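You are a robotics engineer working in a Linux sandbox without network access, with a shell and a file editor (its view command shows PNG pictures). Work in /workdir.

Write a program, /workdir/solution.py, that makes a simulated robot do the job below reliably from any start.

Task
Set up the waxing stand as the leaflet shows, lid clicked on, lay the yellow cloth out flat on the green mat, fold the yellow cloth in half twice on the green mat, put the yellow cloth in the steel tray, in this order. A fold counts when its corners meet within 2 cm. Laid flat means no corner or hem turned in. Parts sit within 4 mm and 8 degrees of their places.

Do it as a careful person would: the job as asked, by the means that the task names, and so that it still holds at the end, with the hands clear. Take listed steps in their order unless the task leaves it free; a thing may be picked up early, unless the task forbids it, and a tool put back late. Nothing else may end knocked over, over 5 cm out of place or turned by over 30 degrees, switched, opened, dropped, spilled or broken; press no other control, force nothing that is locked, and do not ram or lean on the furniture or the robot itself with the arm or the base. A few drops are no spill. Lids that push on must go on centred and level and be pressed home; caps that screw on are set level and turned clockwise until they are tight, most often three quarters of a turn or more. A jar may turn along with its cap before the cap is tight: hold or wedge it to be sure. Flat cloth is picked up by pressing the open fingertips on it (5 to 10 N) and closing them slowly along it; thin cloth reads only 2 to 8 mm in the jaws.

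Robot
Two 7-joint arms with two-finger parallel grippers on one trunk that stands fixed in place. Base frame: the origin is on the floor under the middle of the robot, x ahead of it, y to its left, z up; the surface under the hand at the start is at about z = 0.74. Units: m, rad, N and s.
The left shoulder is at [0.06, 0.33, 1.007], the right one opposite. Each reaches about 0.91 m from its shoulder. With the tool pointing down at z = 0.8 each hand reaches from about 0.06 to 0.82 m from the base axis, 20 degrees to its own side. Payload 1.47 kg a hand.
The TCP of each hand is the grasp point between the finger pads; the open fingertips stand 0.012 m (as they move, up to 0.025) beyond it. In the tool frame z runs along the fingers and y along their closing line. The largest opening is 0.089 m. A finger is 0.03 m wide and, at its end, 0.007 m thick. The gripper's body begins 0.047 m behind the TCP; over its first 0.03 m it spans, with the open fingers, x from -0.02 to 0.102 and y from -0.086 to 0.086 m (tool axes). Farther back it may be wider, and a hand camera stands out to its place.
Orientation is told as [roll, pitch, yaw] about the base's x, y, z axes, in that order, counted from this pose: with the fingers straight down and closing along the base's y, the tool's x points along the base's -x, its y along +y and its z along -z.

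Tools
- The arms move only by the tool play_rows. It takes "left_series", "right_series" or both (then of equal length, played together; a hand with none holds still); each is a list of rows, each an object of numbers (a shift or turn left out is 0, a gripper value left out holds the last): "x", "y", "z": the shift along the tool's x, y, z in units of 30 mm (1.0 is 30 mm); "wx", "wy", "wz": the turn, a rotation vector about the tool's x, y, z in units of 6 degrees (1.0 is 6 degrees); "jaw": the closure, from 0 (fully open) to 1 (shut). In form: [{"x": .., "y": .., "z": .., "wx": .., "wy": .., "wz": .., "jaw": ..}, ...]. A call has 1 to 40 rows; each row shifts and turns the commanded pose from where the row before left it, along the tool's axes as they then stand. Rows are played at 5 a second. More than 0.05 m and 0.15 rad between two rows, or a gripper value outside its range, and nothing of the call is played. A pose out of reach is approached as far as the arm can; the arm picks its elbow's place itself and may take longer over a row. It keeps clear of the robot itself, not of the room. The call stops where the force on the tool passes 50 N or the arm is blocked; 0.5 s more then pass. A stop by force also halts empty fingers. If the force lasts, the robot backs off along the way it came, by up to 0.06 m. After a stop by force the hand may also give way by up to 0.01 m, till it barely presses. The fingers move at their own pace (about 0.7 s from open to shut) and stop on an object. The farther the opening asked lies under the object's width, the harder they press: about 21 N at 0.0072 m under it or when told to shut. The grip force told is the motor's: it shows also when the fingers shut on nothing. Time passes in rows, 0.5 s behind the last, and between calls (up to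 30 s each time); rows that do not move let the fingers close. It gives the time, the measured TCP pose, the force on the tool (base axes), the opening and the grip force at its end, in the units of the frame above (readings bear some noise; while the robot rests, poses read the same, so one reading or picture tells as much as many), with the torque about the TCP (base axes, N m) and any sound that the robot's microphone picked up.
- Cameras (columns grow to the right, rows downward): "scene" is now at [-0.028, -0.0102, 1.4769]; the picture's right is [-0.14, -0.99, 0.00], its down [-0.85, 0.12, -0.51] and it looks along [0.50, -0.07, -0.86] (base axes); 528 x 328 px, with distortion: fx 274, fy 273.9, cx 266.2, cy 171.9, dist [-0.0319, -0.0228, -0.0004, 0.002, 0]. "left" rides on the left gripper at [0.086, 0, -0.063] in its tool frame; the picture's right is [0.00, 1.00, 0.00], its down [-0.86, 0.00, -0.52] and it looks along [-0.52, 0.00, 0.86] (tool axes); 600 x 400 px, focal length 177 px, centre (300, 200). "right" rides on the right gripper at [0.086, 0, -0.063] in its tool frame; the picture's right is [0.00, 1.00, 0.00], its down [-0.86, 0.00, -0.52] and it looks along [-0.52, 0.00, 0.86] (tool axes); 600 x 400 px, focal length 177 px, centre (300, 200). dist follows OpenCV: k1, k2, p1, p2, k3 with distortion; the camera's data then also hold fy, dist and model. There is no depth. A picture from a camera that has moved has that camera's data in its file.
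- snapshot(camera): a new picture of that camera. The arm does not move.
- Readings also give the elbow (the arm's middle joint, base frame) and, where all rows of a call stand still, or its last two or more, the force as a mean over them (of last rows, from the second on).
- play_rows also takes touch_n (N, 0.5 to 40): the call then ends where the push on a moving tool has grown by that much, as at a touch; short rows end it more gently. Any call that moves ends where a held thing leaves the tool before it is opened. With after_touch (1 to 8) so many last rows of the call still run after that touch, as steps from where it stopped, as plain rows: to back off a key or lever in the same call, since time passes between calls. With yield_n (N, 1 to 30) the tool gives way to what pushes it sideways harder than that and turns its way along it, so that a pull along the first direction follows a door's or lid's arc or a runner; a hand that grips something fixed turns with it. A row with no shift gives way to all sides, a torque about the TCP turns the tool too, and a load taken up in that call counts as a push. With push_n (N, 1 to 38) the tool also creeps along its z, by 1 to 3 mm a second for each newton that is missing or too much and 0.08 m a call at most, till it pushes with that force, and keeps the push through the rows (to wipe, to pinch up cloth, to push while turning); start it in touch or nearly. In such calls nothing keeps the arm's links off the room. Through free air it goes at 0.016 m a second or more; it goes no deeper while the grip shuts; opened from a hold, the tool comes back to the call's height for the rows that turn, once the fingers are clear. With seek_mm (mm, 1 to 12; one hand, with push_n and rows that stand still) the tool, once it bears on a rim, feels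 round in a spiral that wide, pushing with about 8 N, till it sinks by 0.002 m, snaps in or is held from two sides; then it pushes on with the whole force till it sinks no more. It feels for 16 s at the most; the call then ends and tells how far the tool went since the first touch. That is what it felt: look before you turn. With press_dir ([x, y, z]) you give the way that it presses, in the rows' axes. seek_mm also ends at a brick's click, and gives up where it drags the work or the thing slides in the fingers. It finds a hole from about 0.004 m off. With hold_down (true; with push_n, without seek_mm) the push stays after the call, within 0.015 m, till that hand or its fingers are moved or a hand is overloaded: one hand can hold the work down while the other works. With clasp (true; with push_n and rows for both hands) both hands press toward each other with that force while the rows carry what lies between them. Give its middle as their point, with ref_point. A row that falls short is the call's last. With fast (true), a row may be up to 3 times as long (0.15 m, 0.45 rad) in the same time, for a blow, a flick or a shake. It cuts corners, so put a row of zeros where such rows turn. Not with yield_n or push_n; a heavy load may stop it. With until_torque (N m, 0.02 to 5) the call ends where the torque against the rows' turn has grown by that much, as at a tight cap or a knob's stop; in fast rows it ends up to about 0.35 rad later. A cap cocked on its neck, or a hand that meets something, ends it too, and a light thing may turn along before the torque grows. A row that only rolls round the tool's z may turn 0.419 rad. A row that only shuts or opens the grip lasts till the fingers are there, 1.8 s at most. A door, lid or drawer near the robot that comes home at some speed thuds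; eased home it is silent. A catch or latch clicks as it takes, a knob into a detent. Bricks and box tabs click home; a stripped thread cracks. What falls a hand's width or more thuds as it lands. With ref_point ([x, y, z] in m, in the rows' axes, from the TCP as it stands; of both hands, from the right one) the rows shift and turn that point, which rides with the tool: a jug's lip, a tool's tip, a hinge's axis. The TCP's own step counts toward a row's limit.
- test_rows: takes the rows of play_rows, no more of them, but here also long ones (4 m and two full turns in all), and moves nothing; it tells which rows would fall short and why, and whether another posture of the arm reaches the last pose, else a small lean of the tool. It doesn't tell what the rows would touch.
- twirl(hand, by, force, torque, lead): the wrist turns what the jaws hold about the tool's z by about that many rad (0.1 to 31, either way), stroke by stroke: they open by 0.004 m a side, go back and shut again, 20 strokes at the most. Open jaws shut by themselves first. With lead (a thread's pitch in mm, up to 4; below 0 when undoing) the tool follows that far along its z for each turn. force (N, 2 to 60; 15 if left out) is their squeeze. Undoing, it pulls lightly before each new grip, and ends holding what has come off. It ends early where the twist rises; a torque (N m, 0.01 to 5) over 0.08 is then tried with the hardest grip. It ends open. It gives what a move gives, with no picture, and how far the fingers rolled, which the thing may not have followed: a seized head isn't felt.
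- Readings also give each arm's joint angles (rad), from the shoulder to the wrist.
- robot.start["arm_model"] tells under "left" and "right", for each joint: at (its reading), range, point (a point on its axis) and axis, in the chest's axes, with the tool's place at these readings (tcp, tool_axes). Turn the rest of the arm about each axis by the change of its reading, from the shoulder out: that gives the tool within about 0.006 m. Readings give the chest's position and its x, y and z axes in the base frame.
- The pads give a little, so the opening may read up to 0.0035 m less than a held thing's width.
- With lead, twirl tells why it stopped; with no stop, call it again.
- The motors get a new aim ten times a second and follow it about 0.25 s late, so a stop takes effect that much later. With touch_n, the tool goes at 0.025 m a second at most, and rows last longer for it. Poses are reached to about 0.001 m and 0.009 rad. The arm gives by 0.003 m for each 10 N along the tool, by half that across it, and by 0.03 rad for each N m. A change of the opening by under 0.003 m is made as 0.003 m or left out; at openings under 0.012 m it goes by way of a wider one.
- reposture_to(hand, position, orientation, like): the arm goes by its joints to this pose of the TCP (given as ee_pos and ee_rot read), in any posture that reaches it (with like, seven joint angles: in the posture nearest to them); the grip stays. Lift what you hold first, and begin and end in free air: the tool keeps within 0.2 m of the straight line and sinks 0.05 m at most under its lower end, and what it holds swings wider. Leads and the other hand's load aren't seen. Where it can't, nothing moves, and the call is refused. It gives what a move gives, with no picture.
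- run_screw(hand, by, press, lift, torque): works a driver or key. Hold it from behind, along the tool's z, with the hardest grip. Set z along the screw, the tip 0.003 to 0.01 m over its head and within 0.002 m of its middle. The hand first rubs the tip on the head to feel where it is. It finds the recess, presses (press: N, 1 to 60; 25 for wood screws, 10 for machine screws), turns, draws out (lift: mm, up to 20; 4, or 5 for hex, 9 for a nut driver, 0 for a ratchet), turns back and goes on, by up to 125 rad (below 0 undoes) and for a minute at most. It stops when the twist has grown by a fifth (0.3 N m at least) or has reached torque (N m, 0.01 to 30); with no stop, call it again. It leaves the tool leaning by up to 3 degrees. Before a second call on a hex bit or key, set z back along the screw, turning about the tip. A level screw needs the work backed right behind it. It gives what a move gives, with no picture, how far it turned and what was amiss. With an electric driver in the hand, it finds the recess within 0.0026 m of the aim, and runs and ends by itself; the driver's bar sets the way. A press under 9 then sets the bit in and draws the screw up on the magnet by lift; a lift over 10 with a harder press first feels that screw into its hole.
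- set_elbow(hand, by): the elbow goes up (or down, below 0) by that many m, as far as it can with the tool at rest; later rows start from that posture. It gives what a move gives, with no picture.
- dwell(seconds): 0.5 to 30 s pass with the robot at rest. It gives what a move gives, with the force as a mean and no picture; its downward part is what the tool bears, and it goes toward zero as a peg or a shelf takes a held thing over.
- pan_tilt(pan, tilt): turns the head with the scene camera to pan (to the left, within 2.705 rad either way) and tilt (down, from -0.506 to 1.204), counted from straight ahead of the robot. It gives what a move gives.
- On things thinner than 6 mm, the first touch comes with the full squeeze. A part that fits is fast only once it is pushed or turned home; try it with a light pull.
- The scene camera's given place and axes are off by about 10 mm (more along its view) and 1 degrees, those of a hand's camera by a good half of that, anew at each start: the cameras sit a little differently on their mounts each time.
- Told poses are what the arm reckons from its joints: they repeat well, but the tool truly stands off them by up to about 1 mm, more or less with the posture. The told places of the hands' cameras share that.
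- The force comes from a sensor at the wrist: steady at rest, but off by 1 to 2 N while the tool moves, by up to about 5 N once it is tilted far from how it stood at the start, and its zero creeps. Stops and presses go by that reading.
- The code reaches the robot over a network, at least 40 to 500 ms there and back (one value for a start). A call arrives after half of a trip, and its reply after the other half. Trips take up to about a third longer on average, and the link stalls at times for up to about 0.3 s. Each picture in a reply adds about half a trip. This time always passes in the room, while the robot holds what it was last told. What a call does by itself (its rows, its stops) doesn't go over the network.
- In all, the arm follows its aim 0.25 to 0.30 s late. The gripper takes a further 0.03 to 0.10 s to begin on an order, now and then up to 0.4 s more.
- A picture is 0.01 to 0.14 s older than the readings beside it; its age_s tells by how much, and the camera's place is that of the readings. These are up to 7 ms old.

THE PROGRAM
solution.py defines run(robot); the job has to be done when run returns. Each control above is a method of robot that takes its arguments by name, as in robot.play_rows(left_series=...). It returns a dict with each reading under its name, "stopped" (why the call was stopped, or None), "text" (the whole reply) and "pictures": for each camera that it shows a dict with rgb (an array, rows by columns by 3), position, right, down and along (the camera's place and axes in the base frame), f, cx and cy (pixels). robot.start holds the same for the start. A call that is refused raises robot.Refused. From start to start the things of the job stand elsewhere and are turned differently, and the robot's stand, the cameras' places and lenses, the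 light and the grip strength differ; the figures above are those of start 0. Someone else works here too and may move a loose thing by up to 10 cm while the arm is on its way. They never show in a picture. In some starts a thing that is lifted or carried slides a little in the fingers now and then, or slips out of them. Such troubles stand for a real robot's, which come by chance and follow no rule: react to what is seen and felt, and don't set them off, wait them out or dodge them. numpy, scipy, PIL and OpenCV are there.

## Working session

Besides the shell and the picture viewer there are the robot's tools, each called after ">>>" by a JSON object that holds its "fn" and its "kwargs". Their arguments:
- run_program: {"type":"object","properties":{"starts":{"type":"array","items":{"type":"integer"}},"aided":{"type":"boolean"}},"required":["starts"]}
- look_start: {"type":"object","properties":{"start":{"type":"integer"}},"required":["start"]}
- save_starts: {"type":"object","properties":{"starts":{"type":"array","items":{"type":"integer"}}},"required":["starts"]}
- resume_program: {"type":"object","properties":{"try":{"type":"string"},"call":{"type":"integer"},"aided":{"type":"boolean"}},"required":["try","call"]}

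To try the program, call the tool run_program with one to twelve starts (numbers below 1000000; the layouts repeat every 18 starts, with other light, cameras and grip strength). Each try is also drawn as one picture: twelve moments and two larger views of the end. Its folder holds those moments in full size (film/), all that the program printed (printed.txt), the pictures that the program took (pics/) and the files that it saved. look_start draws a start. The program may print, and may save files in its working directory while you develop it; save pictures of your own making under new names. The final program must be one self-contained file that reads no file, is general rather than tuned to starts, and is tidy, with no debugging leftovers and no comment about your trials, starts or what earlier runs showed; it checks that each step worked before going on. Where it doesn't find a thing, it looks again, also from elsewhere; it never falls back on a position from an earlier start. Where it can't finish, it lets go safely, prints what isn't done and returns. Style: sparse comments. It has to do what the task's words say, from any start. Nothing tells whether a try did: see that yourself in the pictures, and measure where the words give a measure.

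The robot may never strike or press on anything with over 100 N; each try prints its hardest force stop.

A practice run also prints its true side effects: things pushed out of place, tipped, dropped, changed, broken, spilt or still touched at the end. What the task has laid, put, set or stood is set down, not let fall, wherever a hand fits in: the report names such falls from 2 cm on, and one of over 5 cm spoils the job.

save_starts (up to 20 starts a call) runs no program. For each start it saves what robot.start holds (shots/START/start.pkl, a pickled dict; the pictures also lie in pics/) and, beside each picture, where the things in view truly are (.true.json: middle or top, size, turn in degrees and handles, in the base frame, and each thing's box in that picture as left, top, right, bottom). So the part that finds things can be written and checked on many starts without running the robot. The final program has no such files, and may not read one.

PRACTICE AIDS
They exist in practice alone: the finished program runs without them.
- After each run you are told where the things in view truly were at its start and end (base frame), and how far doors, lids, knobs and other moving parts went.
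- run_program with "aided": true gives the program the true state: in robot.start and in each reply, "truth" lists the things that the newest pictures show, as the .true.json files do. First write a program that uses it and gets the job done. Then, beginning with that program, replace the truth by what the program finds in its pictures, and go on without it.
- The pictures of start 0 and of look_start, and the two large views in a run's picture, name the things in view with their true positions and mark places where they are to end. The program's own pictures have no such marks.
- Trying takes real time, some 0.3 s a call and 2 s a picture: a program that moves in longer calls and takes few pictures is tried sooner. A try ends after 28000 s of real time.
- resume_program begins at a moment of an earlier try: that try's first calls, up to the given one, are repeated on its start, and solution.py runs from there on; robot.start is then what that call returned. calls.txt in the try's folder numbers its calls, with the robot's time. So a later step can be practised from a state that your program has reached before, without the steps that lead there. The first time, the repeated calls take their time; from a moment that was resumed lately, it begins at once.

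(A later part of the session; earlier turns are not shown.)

```bash
cd /workdir; ls; ls dev; wc -l dev/*.py; cat mk.sh; cat dev/motion.py
```

```text
__pycache__
crop.py
dev
last.sh
mk.sh
mont.py
pics
pr.sh
runs
shots
solution.py
start0
v
base0.py
cal29.py
cam.py
dbg.py
lay.py
log.py
motion.py
mounts.pkl
off.py
run_stand.py
site.py
stand.py
sum.py
t_cal.py
t_over.py
t_parts.py
vision.py
   77 dev/base0.py
   21 dev/cal29.py
    6 dev/cam.py
  121 dev/dbg.py
   13 dev/lay.py
   32 dev/log.py
  214 dev/motion.py
   16 dev/off.py
    7 dev/run_stand.py
  179 dev/site.py
  314 dev/stand.py
   17 dev/sum.py
   38 dev/t_cal.py
   21 dev/t_over.py
   22 dev/t_parts.py
  230 dev/vision.py
 1328 total
#!/bin/bash
cd /workdir; cat dev/motion.py dev/vision.py dev/site.py dev/stand.py $(ls dev/cloth.py 2>/dev/null) dev/log.py > solution.py; cat >> solution.py
python3 -m py_compile solution.py
import copy

import numpy as np
import cv2
from scipy import ndimage
from scipy.optimize import least_squares
from scipy.spatial.transform import Rotation

HANDS = ('left', 'right')
SIDE = {'left': 1, 'right': -1}
SHOULDER = {h: np.array([0.06, 0.33 * s, 1.007]) for h, s in SIDE.items()}
FINGERS_DOWN = np.diag([-1.0, 1.0, -1.0])
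OPENING = 0.089
ARM_SPAN = 0.63
UP = np.array([0.0, 0.0, 1.0])


class Trouble(Exception):
    pass


def rotvec(v):
    return Rotation.from_rotvec(v).as_matrix()


def heading(a):
    return np.array([np.cos(a), np.sin(a)])


def bearing(v):
    return float(np.arctan2(v[1], v[0]))


def wrap(a, period=2 * np.pi):
    return (a + period / 2) % period - period / 2


def unit(v):
    return np.asarray(v, float) / max(np.linalg.norm(v), 1e-9)


def at(xy, z):
    return np.array([xy[0], xy[1], z], float)


def jaw_for(width):
    return float(np.clip(1 - width / OPENING, 0, 1))


def fingertip(width):
    """How far the fingertips stand beyond the TCP."""
    return 0.012 + 0.013 * np.sqrt(max(0.0, 1 - (width / OPENING) ** 2))


def hand_boxes(width):
    """The gripper as boxes in the tool frame, each by two opposite corners; the first six are in its camera's view."""
    pad, tip = width / 2, fingertip(width)
    half = np.array([[(-0.015, pad, tip - 0.04), (0.015, pad + 0.008, tip)],
                     [(-0.016, pad, tip - 0.065), (0.016, pad + 0.021, tip - 0.038)],
                     [(-0.02, pad * 0.8, -0.06), (0.02, 0.052 + 0.4 * width, tip - 0.056)]])
    rest = [[(-0.04, -0.056, -0.3), (0.04, 0.056, -0.045)], [(0.03, -0.025, -0.1), (0.115, 0.025, -0.052)],
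            [(-0.06, -0.03, -0.12), (0, 0.03, -0.075)]]
    return np.sort(np.concatenate([half, half * [1, -1, 1], rest]), axis=1)


def box_corners(box):
    return np.array(np.meshgrid(*box.T)).reshape(3, -1).T


def clearance(pose, width, points):
    """The least distance of the gripper from a cloud of points."""
    local = ((points - pose.p) @ pose.R)[:, None]
    boxes = hand_boxes(width)
    outside = np.maximum(boxes[:, 0] - local, local - boxes[:, 1])
    return float(np.min(np.linalg.norm(np.maximum(outside, 0), axis=-1) + np.minimum(outside.max(-1), 0)))


class Pose:
    """Place of the TCP, yaw (not wrapped) and lean: the way the fingers point off the plumb line, in rad."""

    def __init__(self, p, yaw, lean=(0.0, 0.0)):
        self.p, self.yaw, self.lean = np.array(p, float), float(yaw), np.array(lean, float)

    @property
    def R(self):
        return rotvec([self.lean[1], -self.lean[0], 0]) @ rotvec([0, 0, self.yaw]) @ FINGERS_DOWN

    @staticmethod
    def of(p, R, near):
        z = R[:, 2]
        lean = unit(z[:2]) * np.arccos(np.clip(-z[2], -1, 1))
        flat = rotvec([-lean[1], lean[0], 0]) @ R @ FINGERS_DOWN
        return Pose(p, near + wrap(bearing(flat[:2, 0]) - near), lean)

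    def shifted(self, d):
        return Pose(self.p + d, self.yaw, self.lean)

    def raised(self, z):
        return Pose(at(self.p, z), self.yaw, self.lean)

    def toward(self, other, t):
        return Pose(self.p + t * (other.p - self.p), self.yaw + t * (other.yaw - self.yaw),
                    self.lean + t * (other.lean - self.lean))


def azimuth(hand, p):
    return bearing(np.asarray(p)[:2] - SHOULDER[hand][:2])


def stretch(hand, pose):
    """Distance from shoulder to wrist that the pose takes."""
    z = pose.R[:, 2]
    a = pose.p - 0.247 * z - SHOULDER[hand]
    along = a @ z
    return float(np.hypot(along, np.linalg.norm(a - along * z) - 0.076))


def wrist_room(hand, p, yaw):
    """How far the last joint stays from its ends, in rad."""
    return np.pi - 0.09 - abs(SIDE[hand] * (yaw - azimuth(hand, p)) - np.pi)


def reaching(hand, p, yaw, way=None, most=0.9):
    """The pose at p that leans no more than the reach needs."""
    way = heading(azimuth(hand, p)) if way is None else way
    for lean in np.arange(0, most + 0.01, 0.02):
        pose = Pose(p, yaw, lean * way)
        if stretch(hand, pose) <= ARM_SPAN:
            break
    return pose


class Body:
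    """Moves the arms and keeps the newest readings."""

    def __init__(self, robot):
        self.robot = robot
        self.state = dict(robot.start)
        self.aim = {h: self.pose(h) for h in HANDS}
        self.snaps = 0

    def call(self, name, **args):
        reply = getattr(self.robot, name)(**args)
        self.state.update({k: v for k, v in reply.items() if k != 'pictures'})
        self.snaps += any(line.startswith('heard') and ('snap' in line or 'click' in line)
                          for line in reply['text'].splitlines())
        return reply

    def pose(self, hand):
        p = np.array(self.state[hand + '_ee_pos'])
        R = Rotation.from_euler('xyz', self.state[hand + '_ee_rot']).as_matrix() @ FINGERS_DOWN
        near = azimuth(hand, p) + SIDE[hand] * (self.state[hand + '_joint angles'][6] + np.pi)
        return Pose.of(p, R, near)

    def width(self, hand):
        return self.state[hand + '_gripper_width']

    def force(self, hand):
        return np.array(self.state[hand + '_force'])

    @staticmethod
    def rows_through(poses):
        rows = []
        for a, b in zip(poses, poses[1:]):
            shift = a.R.T @ (b.p - a.p) / 0.03
            turn = Rotation.from_matrix(a.R.T @ b.R).as_rotvec() / np.radians(6)
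            rows.append(dict(zip(('x', 'y', 'z', 'wx', 'wy', 'wz'), map(float, (*shift, *turn)))))
        return rows

    def steps(self, routes, step):
        tracks = {h: [self.aim[h]] for h in routes}
        for leg in zip(*routes.values()):
            legs = {h: (tracks[h][-1], b) for h, b in zip(routes, leg)}
            n = max(max(np.linalg.norm(b.p - a.p) / step,
                        np.hypot(b.yaw - a.yaw, np.linalg.norm(b.lean - a.lean)) / 0.135)
                    for a, b in legs.values())
            n = max(1, int(np.ceil(n - 1e-6)))
            for h, (a, b) in legs.items():
                tracks[h] += [a.toward(b, (i + 1) / n) for i in range(n)]
        return tracks

    def follow(self, routes, step=0.045, jaw=None, rest=0, **options):
        """Takes the hands through their lists of poses; tells whether they got to the end."""
        tracks = self.steps(routes, step)
        for track in tracks.values():
            track += [track[-1]] * rest
        count = len(next(iter(tracks.values()))) - 1
        for i in range(0, count, 40):
            series = {}
            for h, track in tracks.items():
                rows = series[h + '_series'] = self.rows_through(track[i:i + 41])
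                closure = jaw.get(h) if isinstance(jaw, dict) else jaw
                if closure is not None:
                    rows[0]['jaw'] = float(closure)
            reply = self.call('play_rows', **series, **options)
            arrived = not reply['stopped']
            for h, track in tracks.items():
                goal, now = track[min(i + 40, count)], self.pose(h)
                near = np.linalg.norm(now.p - goal.p) < 0.004 and np.linalg.norm(now.R - goal.R) < 0.06
                self.aim[h] = goal if near and not reply['stopped'] else now
                arrived = arrived and near
            if not arrived:
                return False
        return True

    def go(self, hand, *poses, **options):
        return self.follow({hand: poses}, **options)

    def grip(self, hands, closures, **options):
        rows = [{'jaw': float(c)} for c in closures]
        reply = self.call('play_rows', **{h + '_series': rows for h in hands}, **options)
        if 'push_n' in options:
            self.aim.update({h: self.pose(h) for h in hands})
        return reply
```

```bash
cd /workdir; cat dev/vision.py; cat dev/site.py
```

```text
TABLE = 0.74
MAT_TOP = 0.743
MAT_SIDE = 0.39


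def turned(points, yaw):
    points = np.asarray(points, float)
    R = rotvec([0, 0, yaw])
    return points @ R.T if points.shape[-1] == 3 else points @ R[:2, :2].T


def placed(points, place):
    """Points of a model that stands at place: x, y and yaw."""
    points = turned(points, place[2])
    points[..., :2] += place[:2]
    return points


def level(xy, z):
    xy = np.asarray(xy, float)
    return np.concatenate([xy, np.full(xy.shape[:-1] + (1,), z)], -1)


def rectangle(length, width):
    return np.array([[1, -1], [1, 1], [-1, 1], [-1, -1]]) * [length / 2, width / 2]


def circle(radius, n=24):
    return radius * heading(np.arange(n) * 2 * np.pi / n).T


def along_outline(corners, spacing, margin=0.0):
    """Points on the sides of a polygon, and the way of the side at each."""
    points, ways = [], []
    for a, b in zip(corners, np.roll(corners, -1, 0)):
        length = np.linalg.norm(b - a)
        n = max(1, int((length - 2 * margin) / spacing))
        for s in margin + (np.arange(n) + 0.5) / n * (length - 2 * margin):
            points.append(a + s * unit(b - a))
            ways.append(unit(b - a))
    return np.array(points), np.array(ways)


def sample(image, px):
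    return ndimage.map_coordinates(image, [px[..., 1], px[..., 0]], order=1, mode='nearest')


class View:
    """A picture with its camera; mount is the camera's turn and shift from where it is told to be."""

    def __init__(self, picture, mount=np.zeros(6)):
        self.rgb = np.asarray(picture['rgb'], np.float32)
        self.told = np.array(picture['position']), np.array([picture[k] for k in ('right', 'down', 'along')])
        self.focal = np.array([picture['f'], picture.get('fy', picture['f'])])
        self.centre = np.array([picture['cx'], picture['cy']]) - 0.5
        self.dist = np.array(picture.get('dist', np.zeros(5)), float)
        self.clear = np.ones(self.rgb.shape[:2], np.uint8)
        self.set_mount(mount)

    def set_mount(self, mount):
        position, axes = self.told
        self.position, self.axes = position + mount[3:] @ axes, rotvec(mount[:3]) @ axes

    def distort(self, u):
        k1, k2, p1, p2, k3 = self.dist
        x, y = u[..., 0], u[..., 1]
        r = np.minimum(x * x + y * y, 2.0)
        scale = 1 + r * (k1 + r * (k2 + r * k3))
        return np.stack([x * scale + 2 * p1 * x * y + p2 * (r + 2 * x * x),
                         y * scale + 2 * p2 * x * y + p1 * (r + 2 * y * y)], -1)

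    def project(self, points):
        c = (np.asarray(points) - self.position) @ self.axes.T
        return self.distort(c[..., :2] / np.maximum(c[..., 2:], 1e-3)) * self.focal + self.centre

    def rays(self, px):
        seen = (np.asarray(px, float) - self.centre) / self.focal
        u = seen.copy()
        for _ in range(8 if self.dist.any() else 0):
            u += seen - self.distort(u)
        return level(u, 1.0) @ self.axes

    def on_level(self, px, z):
        rays = self.rays(px)
        return self.position[:2] + rays[..., :2] * (z - self.position[2]) / np.minimum(rays[..., 2:], -1e-3)

    def shows(self, px):
        rows, columns = self.clear.shape
        i = np.rint(np.clip(px, -1, 1e4)).astype(int)
        inside = (i[..., 0] > 0) & (i[..., 0] < columns - 1) & (i[..., 1] > 0) & (i[..., 1] < rows - 1)
        return inside & (self.clear[np.clip(i[..., 1], 0, rows - 1), np.clip(i[..., 0], 0, columns - 1)] > 0)

    def hide(self, points, margin=3):
        points = points[(points - self.position) @ self.axes[2] > 0.01]
        if len(points):
            hull = cv2.convexHull(np.rint(self.project(points)).astype(np.int32))
            cv2.fillConvexPoly(self.clear, hull, 0)
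            cv2.polylines(self.clear, [hull], True, 0, 2 * margin)

    def edges(self, image, points, ways, reach, least=2.5):
        """Where the image falls most steeply across each piece of an outline that runs anticlockwise from above."""
        px = self.project(points)
        way = self.project(points + 0.001 * ways) - px
        normal = way[:, ::-1] * [-1, 1] / np.linalg.norm(way, axis=1, keepdims=True)
        offsets = np.arange(-reach - 1, reach + 1.1, 0.5)
        lines = px[:, None] + offsets[:, None] * normal[:, None]
        fall = -ndimage.gaussian_filter1d(sample(image, lines), 1.6, axis=1, order=1, mode='nearest') * 2
        best = np.clip(fall.argmax(1), 1, len(offsets) - 2)
        a, b, c = (fall[np.arange(len(px)), best + k] for k in (-1, 0, 1))
        shift = offsets[best] + 0.25 * np.clip((a - c) / np.minimum(a - 2 * b + c, -1e-9), -2, 2)
        found = px + shift[:, None] * normal
        good = (b > least) & (np.abs(shift) < reach) & self.shows(found + 3 * normal) & self.shows(found - 3 * normal)
        return good, found, normal

    def tone(self, name, linear=False):
        """How much each pixel has of a colour. On the log scale shade matters little; the linear keeps edges true."""
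        r, g, b = np.moveaxis(self.rgb if linear else np.log(self.rgb + 12), -1, 0)
        return {'bright': lambda: r,
                'dark': lambda: -g,
                'green': lambda: g - r,
                'warm': lambda: r - b,
                'blue': lambda: b - r,
                'red': lambda: r - g - np.abs(g - b),
                'orange': lambda: np.minimum(r - b, 2.5 * (g - b))}[name]()


class Plan:
    """A grid over a part of the table, on which pictures are laid out as seen from straight above."""

    def __init__(self, low, high, cell):
        self.cell = cell
        self.xy = np.stack(np.meshgrid(*(np.arange(a, b, cell) for a, b in zip(low, high)), indexing='ij'), -1)

    def of(self, view, image, z):
        px = view.project(level(self.xy, z)).astype(np.float32)
        laid = cv2.remap(image, px[..., 0], px[..., 1], cv2.INTER_LINEAR)
        return np.where(view.shows(px), laid, np.nan)


class Shape:
    """The outline of a thing's top, and the colour in which it stands out."""

    def __init__(self, outline, z, tone, least, solid_from=None, cell=0.002, sides=range(4), yaws=None, rim=False):
        self.outline, self.z, self.tone, self.least, self.cell, self.sides = outline, z, tone, least, cell, sides
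        self.edge = 'dark' if rim else tone
        self.cues = [(tone, (1, 0, -1))] + [('dark', (0.5, -1, 0.5))] * rim
        self.radius = np.linalg.norm(outline, axis=1).max()
        self.round = len(outline) > 4
        self.yaws = [0.0] if self.round else np.arange(*(yaws or (0, np.pi)), 2 * cell / self.radius)
        self.levels = [z] if solid_from is None else [solid_from, (solid_from + z) / 2, z]
        self.points, self.ways = along_outline(level(outline, z), min(0.005, self.radius / 20), 0 if self.round else 0.002)
        self.outward = self.ways[:, 1::-1] * [1, -1]
        self.side = np.rint(np.arctan2(self.outward[:, 1], self.outward[:, 0]) / (np.pi / 2)).astype(int) % 4

    def lifted(self, rise):
        shape = copy.copy(self)
        shape.z, shape.points, shape.levels = self.z + rise, self.points + rise * UP, [z + rise for z in self.levels]
        return shape

    def near(self, views, place, within):
        """The outline's place if it is found close to the given one."""
        starts = self.search(views, place[:2] - within - self.cell, place[:2] + within + self.cell)
        for start, least in [(start, 0.55) for start in starts] + [(place, 0.8)]:
            found, share = self.fit(views, start)
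            if share > least:
                return found
        return None

    def laid_out(self, views, plan, tone):
        laid = np.array([np.min([plan.of(v, v.tone(tone), z) for z in self.levels], 0) for v in views])
        seen = np.isfinite(laid).sum(0)
        nearest = ndimage.distance_transform_edt(seen == 0, return_distances=False, return_indices=True)
        image = np.nansum(laid, 0) / np.maximum(seen, 1)
        return cv2.GaussianBlur((image[tuple(nearest)] if seen.any() else image).astype(np.float32), (0, 0), 0.7)

    def search(self, views, low, high, count=1, barred=None):
        """The best places of the outline, judged mainly by the contrast at its weakest side."""
        cell, half = self.cell, int(self.radius / self.cell) + 4
        plan = Plan(np.subtract(low, half * cell), np.add(high, half * cell), cell)
        cues = [(self.laid_out(views, plan, tone), weights) for tone, weights in self.cues]
        best, turn = np.full(plan.xy.shape[:2], -9.0), np.zeros(plan.xy.shape[:2])
        for yaw in self.yaws:
            scores = np.zeros((len(self.sides),) + best.shape)
            for score, side in zip(scores, self.sides):
                for image, weights in cues:
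                    kernel = np.zeros((2 * half + 1,) * 2, np.float32)
                    for offset, weight in zip((-1.8, 0, 1.8), weights):
                        points = (self.points[:, :2] + offset * cell * self.outward)[self.side == side]
                        cells = np.rint(turned(points, yaw) / cell).astype(int) + half
                        np.add.at(kernel, tuple(cells.T), weight / len(points))
                    score += cv2.filter2D(image, -1, kernel)
            score = 0.8 * scores.min(0) + 0.2 * scores.mean(0)
            turn[score > best] = yaw
            best = np.maximum(best, score)
        best[np.any((plan.xy < low) | (plan.xy > high), -1)] = -9
        if barred:
            best[barred(plan.xy)] = -9
        found = []
        while len(found) < count and best.max() > self.least:
            i = np.unravel_index(best.argmax(), best.shape)
            found.append(np.r_[plan.xy[i], turn[i]])
            self.last = best[i]
            best[np.linalg.norm(plan.xy - plan.xy[i], axis=-1) < 0.035] = -9
        return found

    def sightings(self, view, place, reach, all_sides=False):
        """Edge points for the sides that face away from the camera: only they are true outlines."""
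        points = placed(self.points, place)
        good, found, normal = view.edges(view.tone(self.edge, linear=True), points, turned(self.ways, place[2]), reach)
        away = np.sum(turned(self.outward, place[2]) * (view.position - points)[:, :2], 1) < 0.004
        away = (away | all_sides) & view.shows(view.project(points))
        good &= away
        return self.points[good], found[good], normal[good], away.sum()

    @staticmethod
    def misfit(views, sightings, place):
        return np.concatenate([np.sum((v.project(placed(points, place)) - found) * normal, 1)
                               for v, (points, found, normal, _) in zip(views, sightings)])

    def fit(self, views, place, reaches=(7, 3, 2)):
        """Refines a place on the edges in the pictures; gives it and the share of the outline that bears it out."""
        for reach in reaches:
            seen, start = [self.sightings(v, place, reach) for v in views], np.array(place, float)
            result = least_squares(lambda p: np.r_[self.misfit(views, seen, p), (p - start) * [50, 50, 2]], start,
                                   loss='cauchy', f_scale=reach / 4, x_scale=[0.002, 0.002, 0.03])
            place = result.x
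        shown = max(sum(s[3] for s in seen), 0.25 * len(self.points))
        return place, np.sum(np.abs(result.fun[:-3]) < 1.5) / shown


MAT = Shape(rectangle(MAT_SIDE, MAT_SIDE), MAT_TOP, 'green', 0.15, cell=0.007, yaws=(-0.8, 0.8))
PLATE = Shape(rectangle(0.25, 0.1), 0.748, 'bright', 0.3, cell=0.004)
LEAFLET = Shape(rectangle(0.03, 0.42), 0.745, 'bright', 0.4, cell=0.005, sides=(1, 2, 3), yaws=(-0.7, 0.7))
CAMERA = np.array([0.086, 0, -0.063])
PARK = {h: Pose([0.34, 0.42 * s, 1.06], 2.6 * s) for h, s in SIDE.items()}


def prism(outline, place, low, high):
    points = along_outline(outline, 0.008)[0]
    heights = np.linspace(low, high, int((high - low) / 0.012) + 2)
    return placed(np.concatenate([level(points, z) for z in heights]), place)


def strain(hand, pose):
    """What a pose costs the arm; infinite out of reach."""
    span = stretch(hand, pose)
    if not 0.135 < span < ARM_SPAN or wrist_room(hand, pose.p, pose.yaw) < 0.12:
        return np.inf
    return 40 * max(0, 0.19 - span) + 20 * max(0, span - 0.6) + 2.5 * np.linalg.norm(pose.lean)


def own_yaw(hand, p, yaw):
    """The same yaw, counted as the hand's last joint can take it."""
    middle = azimuth(hand, p) + SIDE[hand] * np.pi
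    return middle + wrap(yaw - middle)


def drawn_in(hand, pose):
    while stretch(hand, pose) > ARM_SPAN:
        pose = pose.shifted(at(-0.005 * heading(azimuth(hand, pose.p)), 0))
    return pose


class Site:
    """What is known of the table, and moves that keep clear of it."""

    def __init__(self, body):
        self.body = body
        self.mounts = {}
        self.obstacles = {}
        self.mat = self.leaflet = None

    def cloud(self, but=()):
        return np.concatenate([[[0, 0, 0]]] + [c for name, c in self.obstacles.items() if name not in but])

    def room(self, pose, width, cloud):
        corners = np.concatenate([box_corners(box) for box in hand_boxes(width)[[1, 2, 4, 5, 6, 7, 8]]])
        near = cloud[np.linalg.norm(cloud - pose.p + 0.1 * pose.R[:, 2], axis=1) < 0.25]
        above = np.min(corners @ pose.R[2]) + pose.p[2] - TABLE
        return min(above, clearance(pose, width, near)) if len(near) else above

    def other_hand(self, hand):
        other = HANDS[hand == 'left']
        pose = self.body.aim[other]
        corners = np.concatenate([box_corners(box) for box in hand_boxes(self.body.width(other))])
        wrist = pose.p - 0.27 * pose.R[:, 2]
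        arm = np.linspace(wrist, self.body.state[other + '_elbow'], 8)[:, None] + 0.06 * np.r_[np.eye(3), -np.eye(3)]
        return np.concatenate([corners @ pose.R.T + pose.p, arm.reshape(-1, 3)])

    def route(self, hand, goal, floor, width, but=()):
        """The lowest clear way up, across and down."""
        here, cloud = self.body.aim[hand], np.r_[self.cloud(but), self.other_hand(hand)]
        options = []
        for rise in np.arange(0, 0.2, 0.03):
            a, b = (drawn_in(hand, p.raised(max(p.p[2], floor + rise))) for p in (here, goal))
            for share in (0.5, 0.0, 1.0):
                middle = a.toward(b, share)
                middle = drawn_in(hand, Pose((a.p + b.p) / 2, middle.yaw, middle.lean))
                poses = [p.toward(q, t) for p, q in ((a, middle), (middle, b)) for t in np.linspace(0, 1, 7)]
                room = min(self.room(p, width, cloud) for p in poses)
                sound = all(stretch(hand, p) > 0.135 and wrist_room(hand, p.p, p.yaw) > 0 for p in poses)
                options.append((min(room, 0.02) - (not sound), -len(options), [a, middle, b, goal]))
                if options[-1][0] >= 0.02:
                    return options[-1][2]
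        return max(options)[2]

    def tuck(self, hand):
        elbow = np.array(self.body.state[hand + '_elbow'])[:2] - SHOULDER[hand][:2]
        if SIDE[hand] * (elbow @ heading(azimuth(hand, self.body.aim[hand].p) + np.pi / 2)) > 0.07:
            self.body.call('set_elbow', hand=hand, by=0.2)

    def travel(self, hand, goal, floor=0.86, jaw=None, but=(), **options):
        body = self.body
        width = body.width(hand) if jaw is None else max(body.width(hand), OPENING * (1 - jaw))
        self.tuck(hand)
        arrived = body.go(hand, *self.route(hand, goal, floor, width, but), jaw=jaw, rest=2, **options)
        self.tuck(hand)
        return arrived

    def park(self, *hands):
        for hand in hands:
            self.travel(hand, PARK[hand], floor=0.95)

    def look(self, camera):
        view = View(self.body.call('snapshot', camera=camera)['pictures'][camera], self.mounts.get(camera, np.zeros(6)))
        if camera in HANDS:
            pose = self.body.pose(camera)
            for box in [*hand_boxes(self.body.width(camera))[:6], np.array([(-0.03, -0.056, -0.056), (0.032, 0.056, -0.045)])]:
                view.hide(box_corners(box) @ pose.R.T + pose.p)
        return view

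    def viewpoint(self, hand, point, yaw=None, lean=None):
        """A pose that brings the hand's camera to the point or as near to it as may be."""
        cloud, way = np.r_[self.cloud(), self.other_hand(hand)], heading(azimuth(hand, point))
        wish = self.body.aim[hand].yaw if yaw is None else own_yaw(hand, point, yaw)
        options = []
        for turn in np.arange(-3, 3.1, 0.25):
            for tilt in [0 * way, 0.2 * way, 0.4 * way] if lean is None else [lean]:
                for back in (0, 0.02, 0.05, 0.1, 0.15, 0.2, 0.3, -0.05, -0.1):
                    pose = Pose(point, wish + turn, tilt)
                    pose = pose.shifted(at(-back * way, 0) - pose.R @ CAMERA)
                    cost = strain(hand, pose) + 25 * abs(back) + abs(turn) * (0.3 if yaw is None else 4)
                    options.append((cost, len(options), pose))
        for cost, _, pose in sorted(options):
            if np.isfinite(cost) and self.room(pose, OPENING, cloud) > 0.02:
                return pose
        raise Trouble('found no place to look from')

    def look_from(self, hand, point, yaw=None, lean=None, jaw=None):
        self.travel(hand, self.viewpoint(hand, point, yaw, lean), jaw=jaw)
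        return self.look(hand)

    def find_mat(self):
        self.body.follow({h: [self.body.aim[h].raised(max(1.03, self.body.aim[h].p[2]))] for h in HANDS}, jaw=1)
        self.park(*HANDS)
        for head in (None, (0, 1.0), (0.4, 0.9), (-0.4, 0.9), (0, 0.7)):
            if head:
                self.body.call('pan_tilt', pan=head[0], tilt=head[1])
            view = self.look('scene')
            for place in MAT.search([view], (0.25, -0.5), (0.85, 0.5)):
                self.mat, share = MAT.fit([view], place)
                if share > 0.4:
                    return
        raise Trouble('the green mat is not to be seen')

    def calibrate(self, camera, views):
        """Finds how a camera really sits, from the mat's edges in its pictures."""
        x = np.r_[np.zeros(6), self.mat]
        doubt = np.r_[[0.02] * 3, [0.01] * 3, [0.02, 0.02, 0.05] if camera in HANDS else [1e-5] * 3]

        def misfit(y, seen):
            for view in views:
                view.set_mount(y[:6])
            return np.r_[MAT.misfit(views, seen, y[6:]), (y - np.r_[np.zeros(6), self.mat]) / doubt]

        for reach in (25, 8, 3, 2):
            seen = [MAT.sightings(view, x[6:], reach, all_sides=True) for view in views]
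            x = least_squares(misfit, x, loss='cauchy', f_scale=reach / 6, x_scale=doubt, args=(seen,)).x
            off = misfit(x, seen)[:-9]
        if np.sum(np.abs(off) < 1) < 100 * len(views):
            return False
        self.mounts[camera], self.mat = x[:6], x[6:]
        return True

    def study_mat(self, hand):
        side, views = SIDE[hand], []
        for attempt in range(2):
            for ahead, aside, height, yaw, lean in ((0.05, 0.2, 0.28, 3.1, 0), (0.05, -0.05, 0.2, 3.1, 0),
                                                    (-0.1, -0.1, 0.25, 1.6, 0), (0.0, -0.05, 0.25, 1.6, 0.4),
                                                    (-0.1, 0.1, 0.3, 0.3, 0)):
                point = at(self.mat[:2] + [ahead, side * aside], TABLE + height + 0.03 * attempt)
                views.append(self.look_from(hand, point, side * yaw, np.array([0, -side * lean]), jaw=1))
            if self.calibrate(hand, views):
                return views
        raise Trouble(f'the {hand} camera does not show the mat clearly')

    def note_leaflet(self, views):
        for place in LEAFLET.search(views, self.mat[:2] + [0.1, -0.3], self.mat[:2] + [0.45, 0.7]):
            across, up = np.meshgrid(np.linspace(-0.22, 0.22, 23), np.linspace(0, 1, 18))
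            sheet = np.stack([0.193 * up - 0.018, across, TABLE + 0.268 * up], -1).reshape(-1, 3)
            self.leaflet, self.obstacles['leaflet'] = place, placed(sheet, place)

    def behind_leaflet(self, xy):
        if self.leaflet is None:
            return np.zeros(xy.shape[:-1], bool)
        ahead, aside = np.moveaxis(turned(xy - self.leaflet[:2], -self.leaflet[2]), -1, 0)
        return (ahead > -0.02) & (np.abs(aside) < 0.21 + 0.2 * ahead)
```

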